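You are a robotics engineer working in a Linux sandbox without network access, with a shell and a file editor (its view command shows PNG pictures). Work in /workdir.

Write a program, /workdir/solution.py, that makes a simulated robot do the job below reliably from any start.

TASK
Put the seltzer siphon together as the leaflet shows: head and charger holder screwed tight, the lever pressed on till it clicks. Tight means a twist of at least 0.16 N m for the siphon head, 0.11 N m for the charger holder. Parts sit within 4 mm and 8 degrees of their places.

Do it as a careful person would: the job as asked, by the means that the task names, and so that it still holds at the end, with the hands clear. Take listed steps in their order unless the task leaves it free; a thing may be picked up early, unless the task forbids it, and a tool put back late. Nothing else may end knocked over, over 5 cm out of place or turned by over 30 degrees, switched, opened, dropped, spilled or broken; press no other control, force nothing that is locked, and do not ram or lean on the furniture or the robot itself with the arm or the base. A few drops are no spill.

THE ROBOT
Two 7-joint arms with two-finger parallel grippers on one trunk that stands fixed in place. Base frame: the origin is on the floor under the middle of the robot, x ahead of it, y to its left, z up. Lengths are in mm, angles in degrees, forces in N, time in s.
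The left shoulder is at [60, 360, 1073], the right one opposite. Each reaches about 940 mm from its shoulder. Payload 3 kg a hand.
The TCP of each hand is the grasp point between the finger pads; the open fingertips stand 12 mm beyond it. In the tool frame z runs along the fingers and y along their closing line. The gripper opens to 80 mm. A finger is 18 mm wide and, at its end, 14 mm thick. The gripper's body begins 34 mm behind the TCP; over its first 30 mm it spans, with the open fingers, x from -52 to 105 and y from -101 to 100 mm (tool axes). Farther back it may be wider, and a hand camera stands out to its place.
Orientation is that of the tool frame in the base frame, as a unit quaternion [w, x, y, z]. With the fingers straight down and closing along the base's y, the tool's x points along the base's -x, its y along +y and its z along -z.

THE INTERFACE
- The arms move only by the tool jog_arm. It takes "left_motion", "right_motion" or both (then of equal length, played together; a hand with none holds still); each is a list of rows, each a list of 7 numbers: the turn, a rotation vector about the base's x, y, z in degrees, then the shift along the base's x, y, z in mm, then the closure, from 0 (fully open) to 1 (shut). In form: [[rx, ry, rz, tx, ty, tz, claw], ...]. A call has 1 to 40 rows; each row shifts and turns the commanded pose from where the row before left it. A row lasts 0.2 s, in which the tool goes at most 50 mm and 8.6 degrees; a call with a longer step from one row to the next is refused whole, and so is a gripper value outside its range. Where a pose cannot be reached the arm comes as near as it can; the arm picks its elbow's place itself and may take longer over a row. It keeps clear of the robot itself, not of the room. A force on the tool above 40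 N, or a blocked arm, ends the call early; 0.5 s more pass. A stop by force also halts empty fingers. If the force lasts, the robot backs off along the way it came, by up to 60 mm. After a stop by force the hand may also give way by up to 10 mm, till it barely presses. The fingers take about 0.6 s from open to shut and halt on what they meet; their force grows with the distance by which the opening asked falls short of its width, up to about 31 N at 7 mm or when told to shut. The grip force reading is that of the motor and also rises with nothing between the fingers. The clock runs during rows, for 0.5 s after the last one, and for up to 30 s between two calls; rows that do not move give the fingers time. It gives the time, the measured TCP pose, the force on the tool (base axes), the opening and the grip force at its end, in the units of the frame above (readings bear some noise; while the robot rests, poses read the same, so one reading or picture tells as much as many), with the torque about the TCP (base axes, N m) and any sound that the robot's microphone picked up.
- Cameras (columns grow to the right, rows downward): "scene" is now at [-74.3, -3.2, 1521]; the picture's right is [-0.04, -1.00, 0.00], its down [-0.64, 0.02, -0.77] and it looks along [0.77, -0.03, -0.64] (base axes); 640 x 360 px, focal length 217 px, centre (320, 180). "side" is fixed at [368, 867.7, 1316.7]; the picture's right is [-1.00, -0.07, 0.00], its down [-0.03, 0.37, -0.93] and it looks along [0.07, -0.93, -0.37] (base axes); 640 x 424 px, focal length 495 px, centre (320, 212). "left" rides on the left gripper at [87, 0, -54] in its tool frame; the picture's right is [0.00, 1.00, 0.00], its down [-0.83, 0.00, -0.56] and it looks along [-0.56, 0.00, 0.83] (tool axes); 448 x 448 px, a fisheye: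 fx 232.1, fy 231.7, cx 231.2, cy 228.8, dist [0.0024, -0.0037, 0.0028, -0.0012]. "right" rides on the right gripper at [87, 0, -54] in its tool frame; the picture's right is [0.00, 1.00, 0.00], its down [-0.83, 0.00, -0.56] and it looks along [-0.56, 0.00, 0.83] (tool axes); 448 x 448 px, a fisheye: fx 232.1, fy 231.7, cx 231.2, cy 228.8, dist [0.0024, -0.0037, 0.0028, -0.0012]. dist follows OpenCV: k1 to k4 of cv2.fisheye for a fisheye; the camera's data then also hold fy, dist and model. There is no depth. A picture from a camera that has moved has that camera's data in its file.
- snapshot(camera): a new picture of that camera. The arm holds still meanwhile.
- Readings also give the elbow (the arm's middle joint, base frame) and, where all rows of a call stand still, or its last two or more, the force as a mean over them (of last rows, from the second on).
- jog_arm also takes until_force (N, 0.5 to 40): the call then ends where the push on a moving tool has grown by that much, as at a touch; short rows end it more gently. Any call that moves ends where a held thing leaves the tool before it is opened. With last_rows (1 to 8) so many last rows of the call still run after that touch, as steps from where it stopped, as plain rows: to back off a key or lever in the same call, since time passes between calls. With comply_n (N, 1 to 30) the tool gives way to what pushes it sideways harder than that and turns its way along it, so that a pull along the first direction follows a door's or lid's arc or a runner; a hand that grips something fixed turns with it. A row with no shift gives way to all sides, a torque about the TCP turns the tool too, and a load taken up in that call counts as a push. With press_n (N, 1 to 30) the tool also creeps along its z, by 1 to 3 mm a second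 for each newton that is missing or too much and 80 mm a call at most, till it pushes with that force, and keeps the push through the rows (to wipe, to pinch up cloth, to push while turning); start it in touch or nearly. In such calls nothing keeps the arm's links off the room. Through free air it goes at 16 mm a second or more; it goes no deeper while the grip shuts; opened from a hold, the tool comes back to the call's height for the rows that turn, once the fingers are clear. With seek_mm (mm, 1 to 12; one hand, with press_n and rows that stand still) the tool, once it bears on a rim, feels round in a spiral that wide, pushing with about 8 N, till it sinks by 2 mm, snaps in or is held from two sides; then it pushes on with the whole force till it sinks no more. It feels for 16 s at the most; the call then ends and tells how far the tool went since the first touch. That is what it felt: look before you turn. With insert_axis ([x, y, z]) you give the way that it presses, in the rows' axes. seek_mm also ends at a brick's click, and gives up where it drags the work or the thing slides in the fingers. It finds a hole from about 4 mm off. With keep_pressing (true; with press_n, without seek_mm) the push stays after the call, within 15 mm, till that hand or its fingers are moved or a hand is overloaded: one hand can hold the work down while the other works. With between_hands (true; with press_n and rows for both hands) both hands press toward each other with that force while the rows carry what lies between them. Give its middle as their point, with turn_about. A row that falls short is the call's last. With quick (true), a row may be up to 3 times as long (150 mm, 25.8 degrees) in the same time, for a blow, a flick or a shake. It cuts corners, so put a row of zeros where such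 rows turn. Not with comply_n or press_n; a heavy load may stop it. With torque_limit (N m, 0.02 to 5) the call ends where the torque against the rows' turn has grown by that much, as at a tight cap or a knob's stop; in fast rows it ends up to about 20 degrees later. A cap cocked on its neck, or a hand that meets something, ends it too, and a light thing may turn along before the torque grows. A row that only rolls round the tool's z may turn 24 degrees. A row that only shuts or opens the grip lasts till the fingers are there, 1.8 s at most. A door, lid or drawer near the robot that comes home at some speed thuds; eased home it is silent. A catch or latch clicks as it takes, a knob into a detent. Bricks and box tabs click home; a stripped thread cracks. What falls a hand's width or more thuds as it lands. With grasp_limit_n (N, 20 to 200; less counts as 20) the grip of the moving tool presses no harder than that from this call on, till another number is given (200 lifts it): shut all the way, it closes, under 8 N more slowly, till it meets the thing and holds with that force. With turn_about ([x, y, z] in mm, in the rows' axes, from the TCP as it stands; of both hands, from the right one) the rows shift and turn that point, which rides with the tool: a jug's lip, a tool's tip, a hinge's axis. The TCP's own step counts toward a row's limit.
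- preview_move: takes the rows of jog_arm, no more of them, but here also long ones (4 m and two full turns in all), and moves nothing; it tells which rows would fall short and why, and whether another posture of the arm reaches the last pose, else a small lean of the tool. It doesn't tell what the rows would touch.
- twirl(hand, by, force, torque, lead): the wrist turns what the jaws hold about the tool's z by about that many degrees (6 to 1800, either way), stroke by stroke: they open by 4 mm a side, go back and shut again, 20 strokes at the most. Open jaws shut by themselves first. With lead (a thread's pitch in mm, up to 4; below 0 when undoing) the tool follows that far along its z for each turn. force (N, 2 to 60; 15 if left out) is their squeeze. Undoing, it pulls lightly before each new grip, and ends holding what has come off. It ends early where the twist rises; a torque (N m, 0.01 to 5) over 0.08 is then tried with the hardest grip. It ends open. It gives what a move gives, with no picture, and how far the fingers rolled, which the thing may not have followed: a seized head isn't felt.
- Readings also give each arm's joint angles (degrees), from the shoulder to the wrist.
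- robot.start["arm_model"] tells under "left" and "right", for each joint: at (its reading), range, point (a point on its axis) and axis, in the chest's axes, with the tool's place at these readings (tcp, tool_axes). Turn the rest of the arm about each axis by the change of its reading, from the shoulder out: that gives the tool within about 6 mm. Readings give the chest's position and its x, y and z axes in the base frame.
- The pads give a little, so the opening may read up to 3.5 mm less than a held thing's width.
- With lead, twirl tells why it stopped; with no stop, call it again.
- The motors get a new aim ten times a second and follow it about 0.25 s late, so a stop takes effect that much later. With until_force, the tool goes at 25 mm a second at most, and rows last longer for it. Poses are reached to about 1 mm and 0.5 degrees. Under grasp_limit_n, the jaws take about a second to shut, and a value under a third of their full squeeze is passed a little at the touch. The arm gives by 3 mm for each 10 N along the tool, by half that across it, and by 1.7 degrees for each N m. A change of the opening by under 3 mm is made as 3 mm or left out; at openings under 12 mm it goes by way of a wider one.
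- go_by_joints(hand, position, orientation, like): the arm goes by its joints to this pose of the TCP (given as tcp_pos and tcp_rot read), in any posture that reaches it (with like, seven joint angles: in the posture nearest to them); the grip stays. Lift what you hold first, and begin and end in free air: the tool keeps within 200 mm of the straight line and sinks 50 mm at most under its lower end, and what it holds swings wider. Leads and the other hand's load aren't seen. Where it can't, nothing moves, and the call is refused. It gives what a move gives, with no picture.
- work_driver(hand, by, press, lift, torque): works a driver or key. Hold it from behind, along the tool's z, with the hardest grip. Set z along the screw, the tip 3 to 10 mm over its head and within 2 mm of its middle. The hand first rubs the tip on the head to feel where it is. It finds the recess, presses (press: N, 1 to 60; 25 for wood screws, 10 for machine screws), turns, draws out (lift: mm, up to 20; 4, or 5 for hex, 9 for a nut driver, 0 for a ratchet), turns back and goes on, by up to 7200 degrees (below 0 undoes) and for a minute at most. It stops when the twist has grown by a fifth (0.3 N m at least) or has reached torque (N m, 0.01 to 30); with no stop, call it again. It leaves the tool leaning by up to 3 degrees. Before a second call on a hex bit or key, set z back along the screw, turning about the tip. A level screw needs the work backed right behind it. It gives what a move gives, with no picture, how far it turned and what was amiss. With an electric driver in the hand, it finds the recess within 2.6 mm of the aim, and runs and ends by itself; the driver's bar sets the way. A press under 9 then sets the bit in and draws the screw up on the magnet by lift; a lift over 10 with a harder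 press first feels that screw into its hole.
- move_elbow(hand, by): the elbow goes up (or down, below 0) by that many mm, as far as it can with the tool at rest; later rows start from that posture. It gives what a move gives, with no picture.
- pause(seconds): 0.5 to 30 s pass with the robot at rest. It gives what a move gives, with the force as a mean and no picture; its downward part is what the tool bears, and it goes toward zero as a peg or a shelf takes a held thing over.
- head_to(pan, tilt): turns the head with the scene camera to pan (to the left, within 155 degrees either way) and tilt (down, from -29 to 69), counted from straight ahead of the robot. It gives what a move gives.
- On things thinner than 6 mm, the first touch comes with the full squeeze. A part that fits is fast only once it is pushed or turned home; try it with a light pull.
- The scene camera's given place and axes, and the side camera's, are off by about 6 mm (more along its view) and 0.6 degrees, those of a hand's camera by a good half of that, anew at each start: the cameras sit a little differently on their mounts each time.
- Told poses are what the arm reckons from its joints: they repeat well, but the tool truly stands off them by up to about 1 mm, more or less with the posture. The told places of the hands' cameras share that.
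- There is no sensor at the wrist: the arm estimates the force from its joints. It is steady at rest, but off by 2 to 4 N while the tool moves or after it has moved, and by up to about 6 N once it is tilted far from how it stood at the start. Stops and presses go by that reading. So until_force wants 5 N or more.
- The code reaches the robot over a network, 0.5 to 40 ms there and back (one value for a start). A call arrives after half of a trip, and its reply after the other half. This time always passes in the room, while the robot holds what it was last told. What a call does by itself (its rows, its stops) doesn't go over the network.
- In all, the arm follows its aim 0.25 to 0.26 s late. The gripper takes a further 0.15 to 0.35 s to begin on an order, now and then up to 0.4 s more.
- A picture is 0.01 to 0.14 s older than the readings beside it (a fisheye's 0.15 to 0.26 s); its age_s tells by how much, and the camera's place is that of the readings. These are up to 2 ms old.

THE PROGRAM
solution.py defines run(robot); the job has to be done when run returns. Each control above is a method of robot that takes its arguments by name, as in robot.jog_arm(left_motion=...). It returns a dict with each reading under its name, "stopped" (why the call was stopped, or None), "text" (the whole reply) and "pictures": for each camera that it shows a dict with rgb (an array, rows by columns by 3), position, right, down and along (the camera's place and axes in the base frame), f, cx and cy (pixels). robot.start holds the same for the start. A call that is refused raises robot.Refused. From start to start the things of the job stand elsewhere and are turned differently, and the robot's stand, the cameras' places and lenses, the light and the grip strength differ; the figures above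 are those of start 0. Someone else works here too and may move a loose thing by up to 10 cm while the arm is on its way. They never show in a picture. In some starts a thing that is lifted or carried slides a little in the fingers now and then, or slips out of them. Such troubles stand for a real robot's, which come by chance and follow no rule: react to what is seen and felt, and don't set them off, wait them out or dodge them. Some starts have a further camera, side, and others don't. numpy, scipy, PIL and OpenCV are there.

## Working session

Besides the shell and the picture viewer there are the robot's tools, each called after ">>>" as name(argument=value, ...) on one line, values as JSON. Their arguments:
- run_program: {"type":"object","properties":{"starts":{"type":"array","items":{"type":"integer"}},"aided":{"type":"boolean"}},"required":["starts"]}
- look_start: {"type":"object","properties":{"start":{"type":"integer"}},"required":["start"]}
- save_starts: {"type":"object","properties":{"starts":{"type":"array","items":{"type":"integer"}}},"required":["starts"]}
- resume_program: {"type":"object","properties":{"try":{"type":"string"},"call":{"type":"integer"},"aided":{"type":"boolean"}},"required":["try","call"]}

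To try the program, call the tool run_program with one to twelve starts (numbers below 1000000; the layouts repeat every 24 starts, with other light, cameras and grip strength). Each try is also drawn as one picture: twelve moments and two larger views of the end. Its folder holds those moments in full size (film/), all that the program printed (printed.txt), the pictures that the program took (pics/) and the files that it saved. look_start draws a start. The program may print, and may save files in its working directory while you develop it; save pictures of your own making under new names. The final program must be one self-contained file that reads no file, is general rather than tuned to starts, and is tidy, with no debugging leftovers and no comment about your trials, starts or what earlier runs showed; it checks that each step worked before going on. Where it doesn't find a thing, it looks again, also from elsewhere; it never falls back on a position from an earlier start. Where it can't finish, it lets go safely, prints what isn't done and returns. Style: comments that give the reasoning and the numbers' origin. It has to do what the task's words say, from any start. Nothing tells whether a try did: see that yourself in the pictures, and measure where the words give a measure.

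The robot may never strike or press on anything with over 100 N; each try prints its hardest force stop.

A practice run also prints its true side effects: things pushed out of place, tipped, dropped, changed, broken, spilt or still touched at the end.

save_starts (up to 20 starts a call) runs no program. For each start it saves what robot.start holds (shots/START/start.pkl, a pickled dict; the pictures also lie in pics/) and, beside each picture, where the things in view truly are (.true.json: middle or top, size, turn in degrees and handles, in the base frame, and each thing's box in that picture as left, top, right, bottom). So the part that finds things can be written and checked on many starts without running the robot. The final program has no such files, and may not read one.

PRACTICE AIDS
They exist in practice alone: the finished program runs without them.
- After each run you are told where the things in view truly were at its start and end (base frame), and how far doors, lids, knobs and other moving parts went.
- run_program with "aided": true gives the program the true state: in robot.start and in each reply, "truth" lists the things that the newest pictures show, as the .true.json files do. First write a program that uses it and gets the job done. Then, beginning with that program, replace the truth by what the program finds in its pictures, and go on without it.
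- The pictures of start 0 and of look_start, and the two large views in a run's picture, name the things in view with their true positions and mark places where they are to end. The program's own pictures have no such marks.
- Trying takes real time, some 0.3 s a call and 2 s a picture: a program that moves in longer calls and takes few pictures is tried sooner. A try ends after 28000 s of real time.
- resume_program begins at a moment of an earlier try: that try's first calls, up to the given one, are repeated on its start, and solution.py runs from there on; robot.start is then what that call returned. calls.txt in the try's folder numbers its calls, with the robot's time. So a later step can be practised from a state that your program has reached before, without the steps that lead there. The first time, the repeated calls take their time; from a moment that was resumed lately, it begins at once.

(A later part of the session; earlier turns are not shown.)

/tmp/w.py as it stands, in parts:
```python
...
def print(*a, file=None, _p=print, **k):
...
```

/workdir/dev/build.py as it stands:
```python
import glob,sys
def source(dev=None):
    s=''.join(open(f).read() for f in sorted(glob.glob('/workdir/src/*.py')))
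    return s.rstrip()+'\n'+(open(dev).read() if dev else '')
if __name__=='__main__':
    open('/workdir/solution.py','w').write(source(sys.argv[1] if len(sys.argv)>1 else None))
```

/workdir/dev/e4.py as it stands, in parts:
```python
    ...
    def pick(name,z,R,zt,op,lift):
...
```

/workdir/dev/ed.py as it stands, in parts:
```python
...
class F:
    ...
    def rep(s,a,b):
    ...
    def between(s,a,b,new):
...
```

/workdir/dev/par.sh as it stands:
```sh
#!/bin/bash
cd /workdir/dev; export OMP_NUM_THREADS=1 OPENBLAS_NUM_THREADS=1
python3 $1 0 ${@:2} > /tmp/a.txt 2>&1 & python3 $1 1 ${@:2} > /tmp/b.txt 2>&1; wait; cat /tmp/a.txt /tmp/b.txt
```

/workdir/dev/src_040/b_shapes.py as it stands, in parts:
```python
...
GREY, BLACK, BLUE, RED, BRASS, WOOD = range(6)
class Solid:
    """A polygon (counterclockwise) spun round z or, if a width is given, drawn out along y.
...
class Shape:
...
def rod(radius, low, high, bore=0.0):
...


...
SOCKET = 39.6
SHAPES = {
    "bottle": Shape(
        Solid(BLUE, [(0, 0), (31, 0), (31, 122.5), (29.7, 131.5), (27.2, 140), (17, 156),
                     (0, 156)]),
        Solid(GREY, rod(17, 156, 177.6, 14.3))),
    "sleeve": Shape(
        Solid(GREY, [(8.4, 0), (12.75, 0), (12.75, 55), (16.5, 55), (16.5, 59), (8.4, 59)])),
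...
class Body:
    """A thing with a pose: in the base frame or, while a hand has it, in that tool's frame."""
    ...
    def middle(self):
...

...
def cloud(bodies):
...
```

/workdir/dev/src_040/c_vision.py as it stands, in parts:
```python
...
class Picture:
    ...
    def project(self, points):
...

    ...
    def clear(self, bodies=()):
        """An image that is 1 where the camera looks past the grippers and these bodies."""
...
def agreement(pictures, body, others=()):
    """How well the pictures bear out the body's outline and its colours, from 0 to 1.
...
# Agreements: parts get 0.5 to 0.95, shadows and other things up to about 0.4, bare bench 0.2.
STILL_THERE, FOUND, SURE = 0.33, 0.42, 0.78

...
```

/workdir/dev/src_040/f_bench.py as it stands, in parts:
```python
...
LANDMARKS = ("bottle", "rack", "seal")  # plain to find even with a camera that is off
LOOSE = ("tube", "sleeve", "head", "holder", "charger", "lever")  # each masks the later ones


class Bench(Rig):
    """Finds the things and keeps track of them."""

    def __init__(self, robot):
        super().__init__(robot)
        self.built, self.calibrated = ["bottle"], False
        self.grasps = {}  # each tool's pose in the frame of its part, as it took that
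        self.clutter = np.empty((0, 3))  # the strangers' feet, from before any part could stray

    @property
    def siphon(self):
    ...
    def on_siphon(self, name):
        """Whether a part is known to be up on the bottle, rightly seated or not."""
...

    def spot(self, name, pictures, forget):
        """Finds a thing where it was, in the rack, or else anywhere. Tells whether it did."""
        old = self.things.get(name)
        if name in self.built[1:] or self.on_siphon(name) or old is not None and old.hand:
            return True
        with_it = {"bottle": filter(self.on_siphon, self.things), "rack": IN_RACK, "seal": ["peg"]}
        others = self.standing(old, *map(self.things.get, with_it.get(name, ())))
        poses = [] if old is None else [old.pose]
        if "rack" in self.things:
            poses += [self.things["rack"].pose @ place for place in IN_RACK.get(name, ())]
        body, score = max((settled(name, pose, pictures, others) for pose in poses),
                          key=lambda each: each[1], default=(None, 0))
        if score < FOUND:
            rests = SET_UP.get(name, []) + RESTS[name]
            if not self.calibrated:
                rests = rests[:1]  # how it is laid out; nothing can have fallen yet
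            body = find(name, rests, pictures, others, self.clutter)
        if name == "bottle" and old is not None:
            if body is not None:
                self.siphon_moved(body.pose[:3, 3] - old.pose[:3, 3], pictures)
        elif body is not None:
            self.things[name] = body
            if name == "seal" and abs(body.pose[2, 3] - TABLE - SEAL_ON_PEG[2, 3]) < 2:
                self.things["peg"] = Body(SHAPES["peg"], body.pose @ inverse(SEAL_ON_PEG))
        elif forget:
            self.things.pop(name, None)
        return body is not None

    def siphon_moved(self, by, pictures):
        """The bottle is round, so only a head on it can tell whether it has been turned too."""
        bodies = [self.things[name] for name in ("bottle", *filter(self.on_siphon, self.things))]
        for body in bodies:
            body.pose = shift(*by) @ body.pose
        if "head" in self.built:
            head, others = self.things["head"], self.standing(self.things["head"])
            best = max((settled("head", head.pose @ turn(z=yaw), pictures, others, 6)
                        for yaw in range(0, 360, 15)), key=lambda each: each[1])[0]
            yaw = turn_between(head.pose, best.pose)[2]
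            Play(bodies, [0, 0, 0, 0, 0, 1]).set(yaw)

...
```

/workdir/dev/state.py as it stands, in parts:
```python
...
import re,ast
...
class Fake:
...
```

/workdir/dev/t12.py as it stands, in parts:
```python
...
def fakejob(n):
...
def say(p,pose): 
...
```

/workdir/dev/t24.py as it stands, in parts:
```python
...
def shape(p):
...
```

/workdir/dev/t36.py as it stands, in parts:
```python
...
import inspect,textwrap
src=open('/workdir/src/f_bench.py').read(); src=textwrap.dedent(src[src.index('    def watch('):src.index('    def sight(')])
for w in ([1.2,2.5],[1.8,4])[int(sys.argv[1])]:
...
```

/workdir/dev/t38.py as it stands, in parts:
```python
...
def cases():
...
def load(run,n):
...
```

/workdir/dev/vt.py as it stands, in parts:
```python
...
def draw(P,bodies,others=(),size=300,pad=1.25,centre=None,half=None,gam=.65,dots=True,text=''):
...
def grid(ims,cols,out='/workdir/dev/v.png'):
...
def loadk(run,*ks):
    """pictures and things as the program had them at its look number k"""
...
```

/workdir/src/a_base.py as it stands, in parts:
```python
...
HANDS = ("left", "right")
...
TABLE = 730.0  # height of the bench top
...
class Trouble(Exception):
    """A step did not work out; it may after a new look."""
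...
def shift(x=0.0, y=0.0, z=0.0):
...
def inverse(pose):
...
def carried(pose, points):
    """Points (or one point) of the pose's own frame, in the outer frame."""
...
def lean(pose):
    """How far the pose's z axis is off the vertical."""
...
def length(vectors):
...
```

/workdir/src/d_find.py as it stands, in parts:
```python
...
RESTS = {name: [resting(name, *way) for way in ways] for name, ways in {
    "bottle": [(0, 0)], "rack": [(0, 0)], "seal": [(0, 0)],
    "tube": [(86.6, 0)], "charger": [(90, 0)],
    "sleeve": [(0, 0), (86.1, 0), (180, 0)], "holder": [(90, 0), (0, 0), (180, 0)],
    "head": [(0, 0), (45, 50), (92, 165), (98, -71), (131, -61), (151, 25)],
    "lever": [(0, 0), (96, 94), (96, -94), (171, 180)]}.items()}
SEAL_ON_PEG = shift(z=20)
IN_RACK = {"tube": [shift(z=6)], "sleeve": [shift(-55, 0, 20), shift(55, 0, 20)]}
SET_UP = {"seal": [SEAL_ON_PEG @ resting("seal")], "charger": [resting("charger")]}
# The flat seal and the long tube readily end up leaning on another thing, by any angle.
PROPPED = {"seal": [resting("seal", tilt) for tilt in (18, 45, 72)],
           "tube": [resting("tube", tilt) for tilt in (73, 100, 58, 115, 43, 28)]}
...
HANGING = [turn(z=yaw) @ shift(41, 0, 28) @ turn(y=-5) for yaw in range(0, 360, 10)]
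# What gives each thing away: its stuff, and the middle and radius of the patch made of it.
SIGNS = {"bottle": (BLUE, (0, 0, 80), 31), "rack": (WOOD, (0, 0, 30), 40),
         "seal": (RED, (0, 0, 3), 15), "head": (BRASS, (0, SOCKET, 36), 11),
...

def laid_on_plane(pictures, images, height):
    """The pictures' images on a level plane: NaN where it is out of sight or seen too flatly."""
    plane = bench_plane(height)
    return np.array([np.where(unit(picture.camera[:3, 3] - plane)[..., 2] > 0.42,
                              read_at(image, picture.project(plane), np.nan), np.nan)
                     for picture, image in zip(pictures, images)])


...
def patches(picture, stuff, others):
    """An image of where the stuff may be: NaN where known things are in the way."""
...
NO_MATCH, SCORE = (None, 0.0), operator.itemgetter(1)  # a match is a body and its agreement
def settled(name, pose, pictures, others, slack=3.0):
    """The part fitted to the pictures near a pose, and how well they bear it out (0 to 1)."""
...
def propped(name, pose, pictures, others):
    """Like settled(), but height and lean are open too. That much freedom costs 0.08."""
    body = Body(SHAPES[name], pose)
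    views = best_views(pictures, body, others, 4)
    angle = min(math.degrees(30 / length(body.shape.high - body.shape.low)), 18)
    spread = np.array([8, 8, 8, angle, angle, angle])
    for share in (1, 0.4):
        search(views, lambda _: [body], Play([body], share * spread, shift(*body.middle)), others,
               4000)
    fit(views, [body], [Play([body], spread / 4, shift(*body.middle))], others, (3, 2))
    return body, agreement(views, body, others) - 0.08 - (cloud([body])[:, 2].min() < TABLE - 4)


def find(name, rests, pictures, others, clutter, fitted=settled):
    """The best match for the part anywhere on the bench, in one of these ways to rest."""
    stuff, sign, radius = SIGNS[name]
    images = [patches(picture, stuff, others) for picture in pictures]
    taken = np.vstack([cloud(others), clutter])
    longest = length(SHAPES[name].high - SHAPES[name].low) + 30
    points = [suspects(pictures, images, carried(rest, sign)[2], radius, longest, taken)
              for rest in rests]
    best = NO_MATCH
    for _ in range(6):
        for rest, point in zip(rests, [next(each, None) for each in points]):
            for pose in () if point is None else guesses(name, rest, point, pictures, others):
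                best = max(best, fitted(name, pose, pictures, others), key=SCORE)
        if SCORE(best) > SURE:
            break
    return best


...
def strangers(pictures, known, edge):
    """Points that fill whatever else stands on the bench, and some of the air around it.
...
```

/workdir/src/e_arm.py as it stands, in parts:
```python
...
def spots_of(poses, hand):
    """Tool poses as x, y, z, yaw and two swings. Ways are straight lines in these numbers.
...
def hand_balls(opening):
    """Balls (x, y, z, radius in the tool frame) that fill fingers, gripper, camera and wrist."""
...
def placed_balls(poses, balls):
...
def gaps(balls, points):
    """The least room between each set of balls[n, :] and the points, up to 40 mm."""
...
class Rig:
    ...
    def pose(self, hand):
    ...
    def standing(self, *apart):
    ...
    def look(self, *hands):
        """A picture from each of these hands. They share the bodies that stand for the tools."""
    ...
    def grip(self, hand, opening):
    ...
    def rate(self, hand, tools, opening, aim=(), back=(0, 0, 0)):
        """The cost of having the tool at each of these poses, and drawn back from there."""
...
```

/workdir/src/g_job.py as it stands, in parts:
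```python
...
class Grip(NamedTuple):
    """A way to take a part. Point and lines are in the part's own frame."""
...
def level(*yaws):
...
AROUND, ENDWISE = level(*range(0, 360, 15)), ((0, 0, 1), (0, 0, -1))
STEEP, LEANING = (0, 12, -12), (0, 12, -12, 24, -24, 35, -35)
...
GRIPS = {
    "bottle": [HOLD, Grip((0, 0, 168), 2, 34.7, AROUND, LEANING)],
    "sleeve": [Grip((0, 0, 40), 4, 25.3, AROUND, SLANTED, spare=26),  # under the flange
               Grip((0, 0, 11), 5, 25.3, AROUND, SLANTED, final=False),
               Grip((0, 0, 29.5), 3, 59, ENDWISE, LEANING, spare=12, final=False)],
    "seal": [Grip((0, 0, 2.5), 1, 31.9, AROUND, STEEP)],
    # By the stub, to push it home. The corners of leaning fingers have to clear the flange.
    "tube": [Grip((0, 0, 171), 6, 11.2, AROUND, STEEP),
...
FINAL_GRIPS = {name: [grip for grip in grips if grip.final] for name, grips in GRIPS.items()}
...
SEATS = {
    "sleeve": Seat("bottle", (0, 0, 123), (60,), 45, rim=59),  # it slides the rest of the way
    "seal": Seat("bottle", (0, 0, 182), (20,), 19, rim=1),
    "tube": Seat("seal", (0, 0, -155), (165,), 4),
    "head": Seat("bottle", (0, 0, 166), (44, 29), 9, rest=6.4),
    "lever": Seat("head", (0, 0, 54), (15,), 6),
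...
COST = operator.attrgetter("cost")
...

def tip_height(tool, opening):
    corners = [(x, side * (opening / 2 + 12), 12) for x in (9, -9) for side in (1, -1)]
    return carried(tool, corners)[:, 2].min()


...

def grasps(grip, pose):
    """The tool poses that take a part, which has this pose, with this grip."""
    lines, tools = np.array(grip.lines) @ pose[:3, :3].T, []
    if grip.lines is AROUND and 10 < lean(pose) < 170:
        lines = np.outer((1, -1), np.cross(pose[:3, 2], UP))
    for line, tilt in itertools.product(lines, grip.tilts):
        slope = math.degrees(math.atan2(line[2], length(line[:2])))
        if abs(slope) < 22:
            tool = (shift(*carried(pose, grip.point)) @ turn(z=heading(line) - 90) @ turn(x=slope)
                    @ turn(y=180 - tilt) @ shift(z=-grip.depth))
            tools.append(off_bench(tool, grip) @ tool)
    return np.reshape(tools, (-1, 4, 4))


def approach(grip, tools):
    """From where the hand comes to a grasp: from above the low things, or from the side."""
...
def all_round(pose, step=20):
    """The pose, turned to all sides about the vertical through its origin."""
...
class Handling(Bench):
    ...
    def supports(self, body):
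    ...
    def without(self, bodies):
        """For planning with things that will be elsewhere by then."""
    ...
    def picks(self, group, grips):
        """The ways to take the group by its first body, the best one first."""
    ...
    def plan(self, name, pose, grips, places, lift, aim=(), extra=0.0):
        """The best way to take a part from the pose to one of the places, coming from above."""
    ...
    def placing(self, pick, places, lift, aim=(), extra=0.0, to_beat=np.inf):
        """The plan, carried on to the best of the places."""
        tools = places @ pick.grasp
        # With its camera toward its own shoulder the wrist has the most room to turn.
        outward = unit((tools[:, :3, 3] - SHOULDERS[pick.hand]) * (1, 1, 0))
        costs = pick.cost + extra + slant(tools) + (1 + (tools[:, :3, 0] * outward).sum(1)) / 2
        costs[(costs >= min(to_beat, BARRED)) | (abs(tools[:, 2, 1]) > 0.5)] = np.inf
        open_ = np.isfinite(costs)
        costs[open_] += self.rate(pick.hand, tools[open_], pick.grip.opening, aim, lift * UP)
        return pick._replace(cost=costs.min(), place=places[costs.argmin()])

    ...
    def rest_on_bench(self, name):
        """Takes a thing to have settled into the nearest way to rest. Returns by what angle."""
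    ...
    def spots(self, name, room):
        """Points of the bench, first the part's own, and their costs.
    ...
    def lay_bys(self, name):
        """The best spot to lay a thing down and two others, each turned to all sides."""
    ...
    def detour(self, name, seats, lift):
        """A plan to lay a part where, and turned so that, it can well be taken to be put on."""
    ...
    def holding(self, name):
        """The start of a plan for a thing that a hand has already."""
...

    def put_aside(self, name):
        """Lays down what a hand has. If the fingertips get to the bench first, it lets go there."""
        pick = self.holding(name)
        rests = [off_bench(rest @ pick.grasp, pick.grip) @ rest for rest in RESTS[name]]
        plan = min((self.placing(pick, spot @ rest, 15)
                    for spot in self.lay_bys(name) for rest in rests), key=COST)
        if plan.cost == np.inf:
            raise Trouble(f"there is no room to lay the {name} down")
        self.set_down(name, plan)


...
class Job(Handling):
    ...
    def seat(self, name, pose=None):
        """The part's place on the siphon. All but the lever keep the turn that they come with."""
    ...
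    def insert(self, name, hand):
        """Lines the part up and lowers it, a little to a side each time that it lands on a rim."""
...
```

```bash
cd /workdir; cat > /tmp/e.py <<'E'
import sys; sys.path.insert(0,'/workdir/dev')
from ed import F
with F('src/d_find.py') as f:
    f.rep('''Like settled(), but height and lean are open too. That much freedom costs 0.08."""''','''Like settled(), but height and lean are open too."""''')
    f.rep('''agreement(views, body, others) - 0.08 - (cloud([body])[:, 2].min() < TABLE - 4)''','''agreement(views, body, others) * (cloud([body])[:, 2].min() > TABLE - 4)''')
with F('src/c_vision.py') as f:
    f.rep('''STILL_THERE, FOUND, SURE = 0.33, 0.42, 0.78''','''# A part that is taken to lie in a wrong way can still get 0.65.
STILL_THERE, FOUND, LIKELY, SURE = 0.33, 0.42, 0.7, 0.78''')
with F('src/f_bench.py') as f:
    f.between('    def spot(self','    def siphon_moved','''    def match(self, name, pictures):
        """Looks for a thing where it was or belongs, then lying anywhere, then propped up."""
        old = self.things.get(name)
        with_it = {"bottle": filter(self.on_siphon, self.things), "rack": IN_RACK, "seal": ["peg"]}
        others = self.standing(old, *map(self.things.get, with_it.get(name, ())))

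        def best_of(poses):
            return max([NO_MATCH, *(settled(name, pose, pictures, others) for pose in poses)],
                       key=SCORE)

        poses = [] if old is None else [old.pose]
        if "rack" in self.things:
            poses += [self.things["rack"].pose @ place for place in IN_RACK.get(name, ())]
        body, score = best_of(poses)
        best = (body, score + EXPECTED) if score > FOUND else NO_MATCH
        if score < LIKELY:
            # At first a part is as it was laid out, since nothing can have fallen yet.
            rests = (SET_UP.get(name, []) + RESTS[name])[:None if self.calibrated else 1]
            best = max(best, find(name, rests, pictures, others, self.clutter), key=SCORE)
        if SCORE(best) < LIKELY and self.calibrated and name in PROPPED:
            odd = find(name, PROPPED[name], pictures, others, self.clutter, propped)
            if name == "tube" and "seal" in self.built:
                odd = max(odd, best_of(self.things["bottle"].pose @ HANGING), key=SCORE)
            best = odd if SCORE(odd) > LIKELY else best
        return best if SCORE(best) > FOUND else NO_MATCH

    def spot(self, name, pictures, forget):
        """Notes where a thing is. Tells whether that's known well enough without another look."""
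        old = self.things.get(name)
        if name in self.built[1:] or self.on_siphon(name) or old is not None and old.hand:
            return True
        body, score = self.match(name, pictures)
        if name == "bottle" and old is not None:
            if body is not None:
                self.siphon_moved(body.pose[:3, 3] - old.pose[:3, 3], pictures)
        elif body is not None:
            self.things[name] = body
            if name == "seal" and abs(body.pose[2] - SET_UP[name][0][2]).max() < 0.1:
                self.things["peg"] = Body(SHAPES["peg"], body.pose @ inverse(SEAL_ON_PEG))
        elif forget:
            self.things.pop(name, None)
        return score > FOUND + EXPECTED

''')
    f.rep('''

class Bench(Rig):''','''
EXPECTED = 0.1  # what is added to a thing's agreement at a place where it is expected


class Bench(Rig):''')
    f.s=f.s.replace('''each masks the later ones

EXPECTED''','''each masks the later ones
EXPECTED''')
E
python3 /tmp/e.py; sed -n 1,16p src/f_bench.py; cd dev; cat > t40.py <<'E'
# Bench.match on all things of the stored tours
from t38 import *
from state import Fake
C={'head': (19, 14, 32.3), 'lever': (-21.5, 0, 8.5)}
tours=sorted({(r,n) for r,n,_ in cases()}|{('040_start139',36)})
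for run,n in tours[int(sys.argv[1])::2]:
    try: pics,B,T,d=load(run,n)
    except Exception: continue
    J=Job(Fake()); J.things=B; J.built=d['built']; J.calibrated=True
    S=loadk(run,9)[2]['strangers'].astype(float); J.clutter=S[S[:,2]<760]; out=[]; t0=time.time(); m=J.match; sc={}
    def match(name,p): r=m(name,p); sc[name]=r[1]; return r
    J.match=match
    for name in LANDMARKS+LOOSE:
        ok=J.spot(name,pics,True); b=J.things.get(name); tr=T.get(name)
        if name not in sc: continue
        e=length(carried(b.pose,C.get(name,(0,0,b.shape.middle[2])))-tr['centre']) if b is not None and tr else -1
        out.append('%s %.2f'%(name[:3],sc[name])+(' ?'*(not ok))+(' E%.0f'%e)*int(e>3.5)+(' '+str(b.pose[:2,3].round())) * (name=='rack' and '139' in run) if b is not None else name[:3]+' MISS')
    print(run[2:],n,*out,'%ds'%(time.time()-t0),flush=True)
E
./par.sh t40.py
```

```text
# ---------------------------------------------------------------------------- knowing the bench

# Where each hand looks from (x, y) and the yaws of its pictures. Several yaws at one place
# tell how the camera sits on the hand.
STATIONS = {"left": [((690, 150), (75, 0, -100)), ((730, 0), (-160,))],
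            "right": [((690, -330), (-75, 0, 100)), ((740, -170), (160,))]}
LOOKOUT = 1050.0  # the fingers then pass 45 mm over the finished siphon
LANDMARKS = ("bottle", "rack", "seal")  # plain to find even with a camera that is off
LOOSE = ("tube", "sleeve", "head", "holder", "charger", "lever")  # each masks the later ones
EXPECTED = 0.1  # what is added to a thing's agreement at a place where it is expected


class Bench(Rig):
    """Finds the things and keeps track of them."""

0_start139 26 bot 0.89 rac 0.98 [820. 108.] sea 0.92 tub 0.89 hea 0.82 hol 1.08 cha 1.07 lev 1.00 4s
0_start139 46 bot 0.87 rac 0.93 [826. 127.] sea 0.89 E5 tub 0.71 hea 0.82 hol 1.08 cha 1.06 lev 0.99 8s
1_start0 14 bot 0.88 rac 0.99 sea 0.94 tub 0.78 sle 1.04 hea 0.86 hol 1.07 cha 1.07 lev 0.93 8s
1_start10 12 bot 0.91 rac 1.01 sea 0.91 E4 tub 0.87 sle 0.98 hea 0.81 hol 0.46 ? E985 cha 1.03 lev 1.03 6s
1_start2 12 bot 0.92 rac 0.98 sea 0.94 tub 0.75 sle 1.00 hea 0.74 hol 1.07 cha 1.03 lev 0.99 36s
1_start4 14 bot 0.98 rac 0.97 sea 0.88 tub 0.82 sle 1.03 hea 0.81 hol 1.07 cha 1.03 lev 0.67 E5 17s
1_start6 14 bot 0.88 rac 1.04 sea 0.96 tub 0.82 sle 0.87 hea 0.85 hol 1.07 cha 1.05 lev 1.06 7s
1_start8 14 bot 1.00 rac 0.86 sea 0.97 tub 0.79 sle 1.07 hea MISS hol 0.96 cha 1.06 lev 0.97 22s
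0_start139 36 bot 0.87 rac 0.92 [826. 127.] sea 0.99 tub 0.72 hea 0.78 hol 1.07 cha 1.06 lev 1.01 37s
0_start140 22 bot 0.59 rac 1.05 tub 0.72 hea 0.79 hol 1.09 cha 1.05 lev 1.05 104s
1_start1 14 bot 0.86 rac 0.94 sea 0.97 tub 0.83 sle 1.05 hea 0.77 hol 0.85 cha 1.03 lev 1.01 42s
1_start11 14 bot 0.97 rac 0.97 sea 0.80 E5 tub 0.80 sle 1.04 hea 0.80 hol 1.09 cha 0.94 lev 1.05 3s
1_start3 14 bot 1.02 rac 0.95 sea 0.95 tub 0.82 sle 1.06 hea 0.83 hol 1.08 cha 0.96 lev 1.00 20s
1_start5 14 bot 0.92 rac 1.01 sea 0.95 tub 0.77 sle 1.03 hea 0.56 E4 hol 0.99 cha 0.87 lev 0.99 31s
1_start7 14 bot 0.91 rac 0.99 sea 0.95 tub 0.80 sle 1.06 hea 0.79 hol 1.07 cha 1.06 lev 0.91 32s
1_start9 12 bot 0.94 rac 0.91 sea 0.99 tub 0.68 sle 1.00 hea 0.63 hol 1.05 cha 1.03 lev 0.94 90s
```

```bash
cd /workdir/dev; grep -E "DROP|ERR" ../runs/041_start8/log.txt; cat > /tmp/a.py <<'E'
import sys; sys.path.insert(0,'/workdir/dev')
from t38 import *
from state import Fake
for run,n in [('035_start109',50),('036_start124',51),('035_start111',50),('039_start136',28),('039_start137',22),('040_start140',22),('040_start135',30),('036_start126',39)]:
    pics,B,T,d=load(run,n); J=Job(Fake()); J.things=B; J.built=d['built']; b=B['bottle']
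    rest=J.standing(b,*map(B.get,filter(J.on_siphon,B)))
    print(run,d['built'][-1],'%.2f %.2f'%(settled('bottle',b.pose,pics,rest)[1],settled('bottle',b.pose,pics,J.standing(b))[1]))
pics,B,T,d=load('041_start8',14)
grid([draw(P,[B['rack']],size=400,centre=P.project(B['rack'].middle),half=110,dots=False) for P in pics[1:4]],3)
E
python3 /tmp/a.py
```

```text
c39 t90 DROP seal rack
c54 t124 DROP head rack
c68 t152 DROP tube lever
035_start109 charger 0.65 0.86
036_start124 lever 0.58 0.93
035_start111 head 0.67 0.92
039_start136 tube 0.74 0.82
039_start137 seal 0.69 0.90
040_start140 seal 0.49 0.78
040_start135 seal 0.77 0.82
036_start126 head 0.44 0.95
```

View /workdir/dev/v.png

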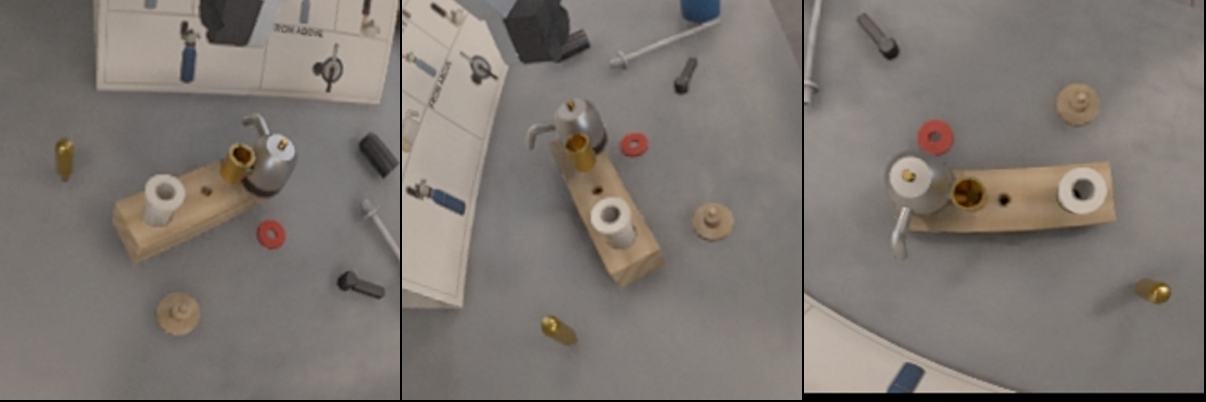

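```bash
cd /workdir; cat > /tmp/e.py <<'E'
import sys; sys.path.insert(0,'/workdir/dev')
from ed import F
with F('src/b_shapes.py') as f:
    f.between('SHAPES = {','    "sleeve": Shape(','''BELLY = Solid(BLUE, [(0, 0), (31, 0), (31, 122.5), (29.7, 131.5), (27.2, 140), (17, 156), (0, 156)])
SHAPES = {
    "belly": Shape(BELLY),
    "bottle": Shape(BELLY, Solid(GREY, rod(17, 156, 177.6, 14.3))),
''')
with F('src/d_find.py') as f:
    f.rep('''    "bottle": [(0, 0)], "rack"''','''    "belly": [(0, 0)], "bottle": [(0, 0)], "rack"''')
    f.between('SIGNS = {','\n\n\ndef laid_on','''SIGNS = {"belly": (BLUE, (0, 0, 80), 31), "bottle": (BLUE, (0, 0, 80), 31),
         "rack": (WOOD, (0, 0, 30), 40), "seal": (RED, (0, 0, 3), 15),
         "head": (BRASS, (0, SOCKET, 36), 11), "charger": (BRASS, (0, 0, 38), 9),
         "holder": (BLACK, (0, 0, 28), 18), "lever": (BLACK, (-18, 0, 6), 12),
         "sleeve": (GREY, (0, 0, 32), 18), "tube": (GREY, (0, 0, 100), 9)}''')
    f.rep('''    images = [patches(picture, stuff, others) for picture in pictures]
    taken = np.vstack([cloud(others), clutter])
''','''    alike = [] if stuff in (RED, BLUE) else others  # what could be taken for the part
    images = [patches(picture, stuff, alike) for picture in pictures]
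    taken = np.vstack([cloud(alike), clutter])
''')
    f.rep('''for tilt in (18, 45, 72)],''','''for tilt in (18, 45, 72)] + [shift(z=TABLE + 40)],''')
    f.rep('''readily end up leaning on another thing, by any angle.''','''readily end up leaning on another thing, or up on the rack.''')
with F('src/f_bench.py') as f:
    f.between('        with_it = {','\n        def best_of','''        others = self.standing(old, *map(self.things.get, IN_RACK if name == "rack" else ()))
        if name == "bottle" and old is not None:
            name = "belly"  # the neck may be covered by now
''')
E
python3 /tmp/e.py; cd dev; sed -i 's/^for run,n in tours/tours=[t for t in tours if len(sys.argv)<3 or any(a in t[0] for a in sys.argv[2:])]\nfor run,n in tours/; s/{(.040_start139.,36)}/{("040_start139",36),("036_start126",39),("036_start124",51)}/' t40.py; ./par.sh t40.py 036 139 140 041_start0 041_start7; cat t29.py | head -40
```

```text
6_start124 51 bot 1.05 rac 1.05 hol 1.03 cha 0.96 3s
0_start139 26 bot 1.02 rac 0.98 [820. 108.] sea 0.92 tub 0.89 hea 0.82 hol 1.08 cha 1.07 lev 1.00 4s
0_start139 46 bot 1.00 rac 0.93 [826. 127.] sea 0.96 E5 tub 0.71 hea 0.82 hol 1.08 cha 1.06 lev 0.99 8s
1_start0 14 bot 0.79 rac 0.99 sea 0.94 tub 0.78 sle 1.04 hea 0.86 hol 1.07 cha 1.07 lev 0.93 8s
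6_start126 39 bot 1.06 rac 1.04 hol 1.07 cha 1.00 lev 0.92 6s
0_start139 36 bot 1.02 rac 0.92 [826. 127.] sea 0.99 tub 0.72 hea 0.78 hol 1.07 cha 1.06 lev 1.01 32s
0_start140 22 bot 0.91 rac 1.05 tub 0.72 hea 0.79 hol 1.09 cha 1.05 lev 1.05 81s
1_start7 14 bot 0.88 rac 0.99 sea 0.82 E12 tub 0.80 sle 1.06 hea 0.79 hol 1.07 cha 1.06 lev 0.91 27s
# offline planning for fallen parts
from t12 import *
rng=np.random.default_rng(1)
todo=[(name,n) for name in SEATS for n in range(len(RESTS[name])) if (not sys.argv[2:] or name in sys.argv[2:])]
for name,n in todo[int(sys.argv[1])::2]:
  rest=RESTS[name][n]; res=[]; t=time.time()
  for trial in range(3):
    J=fakejob([3,5,12][trial]); out=[]
    for p in SEATS:
        if p==name: break
        J.things[p].pose=J.seat(p); J.built.append(p)
    body=J.things[name]
    while True:
        body.pose=shift(rng.uniform(590,820),rng.uniform(-300,130))@turn(z=rng.uniform(0,360))@rest
        if cdist(cloud([body])[:200,:2],cloud(J.standing(body))[::3,:2]).min()>35: break
    l=SEATS[name].stops[0]+20; seats=all_round(J.seat(name),360 if name=='lever' else 20)
    for left in (3,2,1,0):
        p=J.plan(name,body.pose,FINAL_GRIPS[name],seats,l,J.siphon)
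        if p.cost<12 or not left: break
        d=J.detour(name,seats,l)
        if d.cost+3>=p.cost: break
        out.append('%s g%d->%.0f'%(say(d,body.pose),GRIPS[name].index(d.grip),lean(d.place))); body.pose=d.place; J.rest_on_bench(name)
    out.append(say(p,body.pose)+('' if p.grip is None else ' g%d put/%s'%(GRIPS[name].index(p.grip),say(p,p.place).split('/')[1])))
    res.append(', '.join(out))
  print(name,'%.0f'%lean(rest),'%ds'%(time.time()-t),' | '.join(res),flush=True)
```

```bash
cd /workdir; cat > /tmp/e.py <<'E'
import sys; sys.path.insert(0,'/workdir/dev')
from ed import F
with F('src/f_bench.py') as f:
    f.rep('''        if SCORE(best) < LIKELY and self.calibrated and name in PROPPED:
''','''        usual = 0.9 if name == "seal" else LIKELY  # red shows so well that a near miss gets 0.8
        if SCORE(best) < usual and self.calibrated and name in PROPPED:
''')
    f.rep('''odd if SCORE(odd) > LIKELY else best''','''odd if SCORE(odd) > max(LIKELY, SCORE(best) + 0.05) else best''')
E
python3 /tmp/e.py; cd dev; sed -n 1,22p t12.py; cat > t41.py <<'E'
# planning for the propped parts
from t38 import *
import t12
from state import Fake
todo=[('040_start139',26,'seal'),('040_start139',46,'seal'),('040_start140',22,'tube'),('041_start0',14,'seal'),('041_start1',14,'seal'),('041_start1',14,'tube'),('041_start2',12,'seal'),('041_start3',14,'tube'),('041_start6',14,'seal'),('041_start7',14,'seal'),('041_start11',14,'seal'),('041_start10',12,'seal')]
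import os
for run,n,name in todo[int(sys.argv[1])::2]:
    pics,B,T,d=load(run,n); J=t12.fakejob(0); J.things=B; J.built=d['built']; J.calibrated=True; J.edge=d['edge']
    S=loadk(run,9)[2]['strangers'].astype(float); J.clutter=S[S[:,2]<760]; B.pop(name,0); t=time.time()
    f='/tmp/prop_%s_%d_%s.pkl'%(run,n,name)
    if not os.path.exists(f):
        for k in LANDMARKS+LOOSE: J.spot(k,pics,True)
        pickle.dump(({k:b.pose for k,b in B.items()},strangers(pics,J.standing(),J.edge)),open(f,'wb'))
    P,J.strangers=pickle.load(open(f,'rb')); B.clear(); B.update({k:Body(SHAPES[k],p) for k,p in P.items()})
    if run<'041':
        pts,c=J.spots('bottle',150); B['bottle'].pose=shift(*pts[c.argmin()])
        for p in SEATS:
            if p==name: break
            B[p]=Body(SHAPES[p],J.seat(p)); J.built.append(p)
    body=B[name]; out=['lean %.0f:'%lean(body.pose)]; say=t12.say
    l=SEATS[name].stops[0]+20; seats=all_round(J.seat(name),20)
    for left in (3,2,1,0):
        p=J.plan(name,body.pose,FINAL_GRIPS[name],seats,l,J.siphon)
        if p.cost<12 or not left: break
        dd=J.detour(name,seats,l)
        if dd.cost+3>=p.cost: break
        out.append('(%.0f) %s g%d->%.0f'%(p.cost,say(dd,body.pose),GRIPS[name].index(dd.grip),lean(dd.place))); body.pose=dd.place; J.rest_on_bench(name)
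    out.append(say(p,body.pose)+('' if p.grip is None else ' g%d put/%s'%(GRIPS[name].index(p.grip),say(p,p.place).split('/')[1])))
    print(run[2:],name,*out,'%ds'%(time.time()-t),flush=True)
E
./par.sh t41.py
```

```text
# offline planning with the true poses
from t11 import *
def fakejob(n):
    J=Job(Fake(n)); J.things=true_bodies(truth(n)); J.now=dict(J.now)
    for h in HANDS:
        J.now[h+'_tcp_pos']=J.arms[h].home[:3,3]; J.now[h+'_tcp_rot']=[0,0,1,0]; J.now[h+'_joint angles']=J.arms[h].home_joints
    J.edge=min(b.pose[0,3] for b in J.things.values())-60 if n else 590
    J.edge=float(np.clip(J.edge,525,590))
    pts=[np.array(t['centre'])+[30*np.cos(a),30*np.sin(a),z] for t in truth(n) if 'coupe' in t['name'] for a in np.arange(0,6.3,.5) for z in(-40,0,44)]
    J.strangers=np.reshape(pts,(-1,3)); return J
def say(p,pose): 
    if p.cost==np.inf: return 'INF'
    t=pose@p.grasp; return '%s%.0f/%d'%(p.hand[0],p.cost,round(np.degrees(np.arccos(min(1,-t[2,2])))))
if __name__=='__main__':
  for n in range(24)[int(sys.argv[1])::2]:
    J=fakejob(n); t=time.time(); out=[]
    def lift(name,plan): out.append('[%s %s->%s]'%(name,say(plan,J.things[name].pose),plan.place[:2,3].round()))
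    def down(name,plan): J.things[name].pose=plan.place
    J.lift=lift; J.set_down=down; J.confirm=J.park=J.park_both=lambda *a:None
    try:
        J.make_room('bottle')
        for name in SEATS:
0_start139 seal lean 56: INF 11s
0_start140 tube lean 5: r0/4 g0 put/4 92s
1_start1 seal lean 37: r1/12 g0 put/25 41s
1_start2 seal lean 49: r9/12 g0 put/61 33s
1_start6 seal lean 40: INF 14s
1_start11 seal lean 11: r2/0 g0 put/11 6s
0_start139 seal lean 0: r1/12 g0 put/12 7s
1_start0 seal lean 52: l5/0 g0 put/52 8s
1_start1 tube lean 74: l9/12 g0 put/48 37s
1_start3 tube lean 73: (inf) l53/0 g0->87 (inf) r49/0 g0->87 (inf) r49/0 g2->87 INF 55s
1_start7 seal lean 47: r3/12 g0 put/35 33s
1_start10 seal lean 0: r0/0 g0 put/0 7s
```

```bash
cd /workdir/dev; cat > t42.py <<'E'
from t38 import *
import t12
def prep(run,n,name):
    pics,B,T,d=load(run,n); J=t12.fakejob(0); J.built=d['built']; J.calibrated=True; J.edge=d['edge']
    P,J.strangers=pickle.load(open('/tmp/prop_%s_%d_%s.pkl'%(run,n,name),'rb')); B=J.things={k:Body(SHAPES[k],p) for k,p in P.items()}
    if run<'041':
        pts,c=J.spots('bottle',150); B['bottle'].pose=shift(*pts[c.argmin()])
        for p in SEATS:
            if p==name: break
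            B[p]=Body(SHAPES[p],J.seat(p)); J.built.append(p)
    return J
def why(J,name,grips):
    body=J.things[name]
    for g in grips:
        for T in grasps(g,body.pose):
            balls=placed_balls(T,hand_balls(g.opening))
            r={k:round(float(gaps(balls,cloud([b])))) for k,b in J.things.items()}
            print(GRIPS[name].index(g),spots_of(T,'left')[0].round(),{k:v for k,v in r.items() if v<15},[float(J.rate(h,T[None],g.opening,[body]+J.supports(body),approach(g,T[None]))[0].round()) for h in HANDS])
if __name__=='__main__':
  for a in [('040_start139',26,'seal'),('041_start6',14,'seal')]:
    J=prep(*a); print(a,[k for k,b in J.things.items() if b in J.supports(J.things['seal'])]); why(J,'seal',GRIPS['seal'])
  J=prep('041_start3',14,'tube'); print({k:b.middle[:2].round() for k,b in J.things.items()},J.edge)
  seats=all_round(J.seat('tube'),20)
  for spot in J.lay_bys('tube'):
    print(spot[0][:2,3],[(round(min([p.cost for p in J.picks([Body(SHAPES['tube'],pl)],FINAL_GRIPS['tube'])],default=999)),round(min(999,J.plan('tube',pl,FINAL_GRIPS['tube'],seats,185,J.siphon).cost))) for pl in spot@RESTS['tube'][0]])
E
python3 t42.py
```

```text
('040_start139', 26, 'seal') []
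0 [778.  39. 744.   5.   0.  -0.] {'rack': 8, 'tube': 12, 'charger': -1, 'seal': 11} [inf, inf]
0 [778.  39. 746.   5.  -0. -12.] {'rack': 10, 'peg': 12, 'charger': -11, 'seal': 11} [inf, inf]
0 [778.  39. 746.   5.   0.  12.] {'rack': 3, 'tube': -13, 'charger': 9, 'seal': 11} [inf, inf]
0 [ 778.   39.  744. -175.   -0.   -0.] {'rack': 8, 'tube': 12, 'charger': -1, 'seal': 11} [inf, inf]
0 [ 778.   39.  746. -175.   -0.  -12.] {'rack': 3, 'tube': -13, 'charger': 9, 'seal': 11} [inf, inf]
0 [ 778.   39.  746. -175.    0.   12.] {'rack': 10, 'charger': -11, 'seal': 11} [inf, inf]
('041_start6', 14, 'seal') ['peg']
0 [ 740.   75.  744. -117.    0.   -0.] {'rack': -8, 'peg': 8, 'seal': 11, 'sleeve': 12} [inf, inf]
0 [ 740.   75.  746. -117.   -0.  -12.] {'rack': -9, 'peg': 8, 'seal': 11, 'sleeve': 13} [inf, inf]
0 [ 740.   75.  746. -117.    0.   12.] {'rack': -6, 'peg': 9, 'seal': 11, 'sleeve': 11} [inf, inf]
0 [740.  75. 744.  63.   0.  -0.] {'rack': -8, 'peg': 8, 'seal': 11, 'sleeve': 12} [inf, inf]
0 [740.  75. 746.  63.   0. -12.] {'rack': -6, 'peg': 9, 'seal': 11, 'sleeve': 11} [inf, inf]
0 [740.  75. 746.  63.  -0.  12.] {'rack': -9, 'peg': 8, 'seal': 11, 'sleeve': 13} [inf, inf]
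{'bottle': array([610., 141.]), 'rack': array([797., 128.]), 'peg': array([634.,  -1.]), 'sleeve': array([817., 179.]), 'head': array([720., -53.]), 'holder': array([ 748., -334.]), 'lever': array([ 752., -200.]), 'seal': array([593., -23.]), 'tube': array([727., 140.]), 'charger': array([593.,  31.])} 538.0
[ 598. -180.] [(1, 999), (0, 999), (1, 999), (0, 999), (0, 999), (0, 999), (0, 999), (0, 999)]
[598. 240.] [(2, 999), (0, 999), (1, 999), (0, 999), (0, 999), (4, 999), (999, 999), (999, 999)]
[ 598. -300.] [(0, 999), (0, 999), (0, 999), (0, 999), (0, 999), (0, 999), (0, 999), (0, 999)]
```

```bash
cd /workdir; cat > /tmp/e.py <<'E'
import sys; sys.path.insert(0,'/workdir/dev')
from ed import F
with F('src/g_job.py') as f:
    f.rep('''    "seal": [Grip((0, 0, 2.5), 1, 31.9, AROUND, STEEP)],
''','''    "seal": [Grip((0, 0, 2.5), 1, 31.9, AROUND, STEEP),
             Grip((0, 0, 2.5), 6, 31.9, level(*range(0, 360, 12)), LEANING, spare=12, final=False)],
''')
E
python3 /tmp/e.py; cd dev; sed -i "s/if run<'041':/if run>'041':/" t41.py t42.py; ./par.sh t41.py
```

```text
0_start139 seal lean 56: INF 8s
0_start140 tube lean 5: l2/1 g0 put/5 0s
1_start1 seal lean 37: r1/12 g0 put/25 0s
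1_start2 seal lean 49: (inf) l8/16 g1->30 l0/0 g0 put/0 5s
1_start6 seal lean 40: (inf) l6/30 g1->0 l0/0 g0 put/0 4s
1_start11 seal lean 11: r2/0 g0 put/11 0s
0_start139 seal lean 0: r1/12 g0 put/12 0s
1_start0 seal lean 52: r3/12 g0 put/40 0s
1_start1 tube lean 74: (41) l8/12 g2->87 l6/35 g1 put/52 7s
1_start3 tube lean 73: (17) l10/0 g0->87 l6/35 g1 put/52 6s
1_start7 seal lean 47: (114) r9/13 g1->30 l0/12 g0 put/12 4s
1_start10 seal lean 0: l1/12 g0 put/12 0s
```

```bash
cd /workdir/dev; cat > /tmp/a.py <<'E'
import sys; sys.path.insert(0,'/workdir/dev')
from t42 import *
J=prep('040_start139',26,'seal'); why(J,'seal',[GRIPS['seal'][1]])
for k in ('charger','tube','peg'):
  with J.without([J.things[k]]): print(k,[round(p.cost) for p in J.picks([J.things['seal']],GRIPS['seal'])][:5])
E
python3 /tmp/a.py | grep -v ": -[0-9][0-9]" | cut -c1-150
```

```text
1 [ 779.   36.  757. -188.  -22.  -11.] {'rack': -2, 'tube': 2, 'charger': 0, 'seal': 4} [inf, inf]
1 [ 780.   36.  758. -186.  -22.  -23.] {'rack': -3, 'tube': -4, 'charger': 5, 'seal': 4} [inf, inf]
1 [ 781.   36.  758. -184.  -23.  -33.] {'rack': -4, 'tube': -5, 'charger': 5, 'seal': 4} [inf, inf]
1 [ 778.   37.  751. -183.  -12.   -0.] {'rack': 4, 'tube': 5, 'charger': -7, 'seal': 6} [inf, inf]
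1 [ 778.   38.  749. -176.   -2.   -0.] {'rack': 8, 'tube': 7, 'charger': 0, 'seal': 6} [inf, inf]
1 [ 778.   40.  749. -170.    8.   -0.] {'rack': 8, 'tube': 6, 'charger': 7, 'seal': 6} [4.0, inf]
1 [ 776.   39.  750. -169.    8.   12.] {'rack': 7, 'charger': -2, 'seal': 6} [inf, inf]
1 [ 775.   39.  751. -168.    8.   24.] {'rack': 8, 'charger': -9, 'seal': 6} [inf, inf]
1 [ 777.   40.  754. -162.   18.   -0.] {'rack': 4, 'tube': 1, 'seal': 5} [inf, inf]
1 [ 776.   40.  755. -161.   18.   12.] {'rack': 5, 'tube': 2, 'charger': 9, 'seal': 5} [inf, inf]
1 [ 775.   40.  756. -159.   18.   23.] {'rack': 5, 'tube': -3, 'charger': 2, 'seal': 5} [inf, inf]
1 [ 774.   39.  757. -157.   19.   34.] {'rack': 5, 'tube': 8, 'charger': -3, 'seal': 4} [inf, inf]
1 [779.  36. 757.  -8.  22.  11.] {'rack': -2, 'tube': 2, 'charger': 0, 'seal': 4} [inf, inf]
1 [780.  36. 758.  -6.  22.  23.] {'rack': -3, 'tube': -4, 'charger': 5, 'seal': 4} [inf, inf]
1 [781.  36. 758.  -4.  23.  33.] {'rack': -4, 'tube': -5, 'charger': 5, 'seal': 4} [inf, inf]
1 [778.  37. 751.  -3.  12.  -0.] {'rack': 4, 'tube': 5, 'charger': -7, 'seal': 6} [inf, inf]
1 [778.  38. 749.   4.   2.  -0.] {'rack': 8, 'tube': 7, 'charger': 0, 'seal': 6} [inf, inf]
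1 [778.  40. 749.  10.  -8.  -0.] {'rack': 8, 'tube': 6, 'charger': 7, 'seal': 6} [4.0, inf]
1 [776.  39. 750.  11.  -8. -12.] {'rack': 7, 'charger': -2, 'seal': 6} [inf, inf]
1 [775.  39. 751.  12.  -8. -24.] {'rack': 8, 'peg': 1, 'charger': -9, 'seal': 6} [inf, inf]
1 [777.  40. 754.  18. -18.  -0.] {'rack': 4, 'tube': 1, 'seal': 5} [inf, inf]
1 [776.  40. 755.  19. -18. -12.] {'rack': 5, 'charger': 9, 'seal': 5} [inf, inf]
1 [775.  40. 756.  21. -18. -23.] {'rack': 5, 'peg': 9, 'charger': 2, 'seal': 5} [inf, inf]
1 [774.  39. 757.  23. -19. -34.] {'rack': 5, 'peg': 3, 'charger': -3, 'seal': 4} [inf, inf]
charger [3, 3, 3, 3, 3]
tube [3, 3]
peg [4, 4]
```

```bash
cd /workdir; cat > /tmp/e.py <<'E'
import sys; sys.path.insert(0,'/workdir/dev')
from ed import F
with F('src/g_job.py') as f:
    f.between('def tip_height(','def grasps(','''def tip_height(tools, opening):
    corners = [(x, side * (opening / 2 + 12), 12, 1) for x in (9, -9) for side in (1, -1)]
    return (tools[..., 2, :] @ np.transpose(corners)).min(-1)


def off_bench(tools, grip):
    """The lift, if any, that keeps the fingertips 2 mm over the bench."""
    return np.maximum(TABLE + 2 - tip_height(tools, grip.opening), 0)


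''')
    f.rep('tools.append(off_bench(tool, grip) @ tool)','tools.append(shift(z=off_bench(tool, grip)) @ tool)')
    f.rep('''        tools = places @ pick.grasp
''','''        # Where the fingertips get to the bench first, the part is let go that much too high.
        drops, places = off_bench(places @ pick.grasp, pick.grip), np.array(places)
        places[:, 2, 3] += drops
        tools, extra = places @ pick.grasp, extra + drops
''')
    f.between('    def put_aside(','        if plan.cost == np.inf:\n            raise Trouble(f"there is no room','''    def put_aside(self, name):
        """Lays down what a hand has."""
        plan = min((self.placing(self.holding(name), spot @ rest, 15)
                    for spot in self.lay_bys(name) for rest in RESTS[name]), key=COST)
''')
E
python3 /tmp/e.py; cd dev; ./par.sh t41.py | grep -v "s: *$"; ./par.sh t29.py
```

```text
0_start139 seal lean 56: (inf) l16/8 g1->30 r0/0 g0 put/0 3s
0_start140 tube lean 5: l2/1 g0 put/5 0s
1_start1 seal lean 37: r1/12 g0 put/25 0s
1_start2 seal lean 49: (inf) l8/23 g1->30 l0/0 g0 put/0 5s
1_start6 seal lean 40: (inf) l6/30 g1->0 l0/0 g0 put/0 4s
1_start11 seal lean 11: r2/0 g0 put/11 0s
0_start139 seal lean 0: r1/12 g0 put/12 0s
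1_start0 seal lean 52: r3/12 g0 put/40 0s
1_start1 tube lean 74: (41) l8/12 g2->87 l6/35 g1 put/52 6s
1_start3 tube lean 73: (17) l10/0 g0->87 l6/35 g1 put/52 6s
1_start7 seal lean 47: (114) r11/5 g1->30 l0/12 g0 put/12 4s
1_start10 seal lean 0: l1/12 g0 put/12 0s
sleeve 0 1s l1/12 g0 put/12 | r1/12 g0 put/12 | r1/0 g0 put/0
sleeve 180 31s r15/24 g1->106, r5/35 g0 put/51 | r16/35 g1->106, r5/35 g0 put/51 | l15/45 g1->86, l6/24 g0 put/62
tube 87 7s r6/35 g1 put/52 | r6/0 g0->87, l5/35 g1 put/52 | l11/0 g2->87, l5/35 g1 put/52
head 45 0s r2/24 g0 put/21 | r2/12 g0 put/33 | l11/24 g0 put/69
head 98 30s l37/22 g2->30, r1/0 g0 put/0 | l8/48 g2->0, l1/12 g0 put/12 | r22/19 g2->30, r1/0 g0 put/0
head 151 21s r14/35 g1->65, l2/12 g0 put/33 | r15/55 g1->65, r2/12 g0 put/33 | l20/26 g0->65, r2/12 g0 put/33
lever 96 9s r10/45 g1->30, r0/0 g0 put/0 | l11/45 g1->30, l1/12 g0 put/12 | l52/13 g2->96, l11/45 g1->30, l1/0 g0 put/0
lever 171 20s r62/36 g1->116, r14/24 g1->30, r0/0 g0 put/0 | r60/46 g1->116, r12/45 g1->30, r2/12 g0 put/12 | r63/26 g1->116, r16/24 g1->30, l0/0 g0 put/0
holder 90 18s r6/35 g0 put/55 | r6/0 g4->90, r6/35 g0 put/55 | l7/12 g4->90, l6/35 g0 put/55
holder 180 33s r13/45 g2->90, r6/35 g0 put/55 | l17/35 g2->110, r6/35 g0 put/55 | r14/45 g2->90, l6/35 g0 put/55
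sleeve 86 9s r7/35 g0 put/51 | r5/35 g0 put/51 | l12/24 g2->86, l5/35 g0 put/51
seal 0 0s r1/0 g0 put/0 | r1/12 g0 put/12 | r4/12 g0 put/12
head 0 0s r1/12 g0 put/12 | r1/12 g0 put/12 | r2/24 g0 put/24
head 92 15s l7/47 g3->0, l1/12 g0 put/12 | r8/56 g3->0, r1/12 g0 put/12 | l11/19 g3->30, l1/0 g0 put/0
head 131 27s r17/49 g2->30, r1/0 g0 put/0 | l17/49 g2->30, l1/12 g0 put/12 | l56/0 g1->98, r11/39 g2->0, r1/0 g0 put/0
lever 0 2s r1/0 g0 put/0 | r2/12 g0 put/12 | l3/12 g1->0, l0/0 g0 put/0
lever 96 13s r51/13 g2->96, r12/24 g1->30, r0/0 g0 put/0 | r12/45 g1->30, l1/12 g0 put/12 | r53/13 g1->96, l11/45 g1->30, l1/0 g0 put/0
charger 90 0s r9/35 g0 put/55 | r9/35 g0 put/55 | l10/24 g0 put/66
holder 0 1s l0/0 g0 put/0 | l1/12 g0 put/12 | r3/24 g0 put/24
```

```bash
cd /workdir; python3 dev/build.py dev/wrap.py; python3 -m pyflakes solution.py | head -5; awk 'length>100' src/*.py | head
```

```text
python3.13: No module named pyflakes
```

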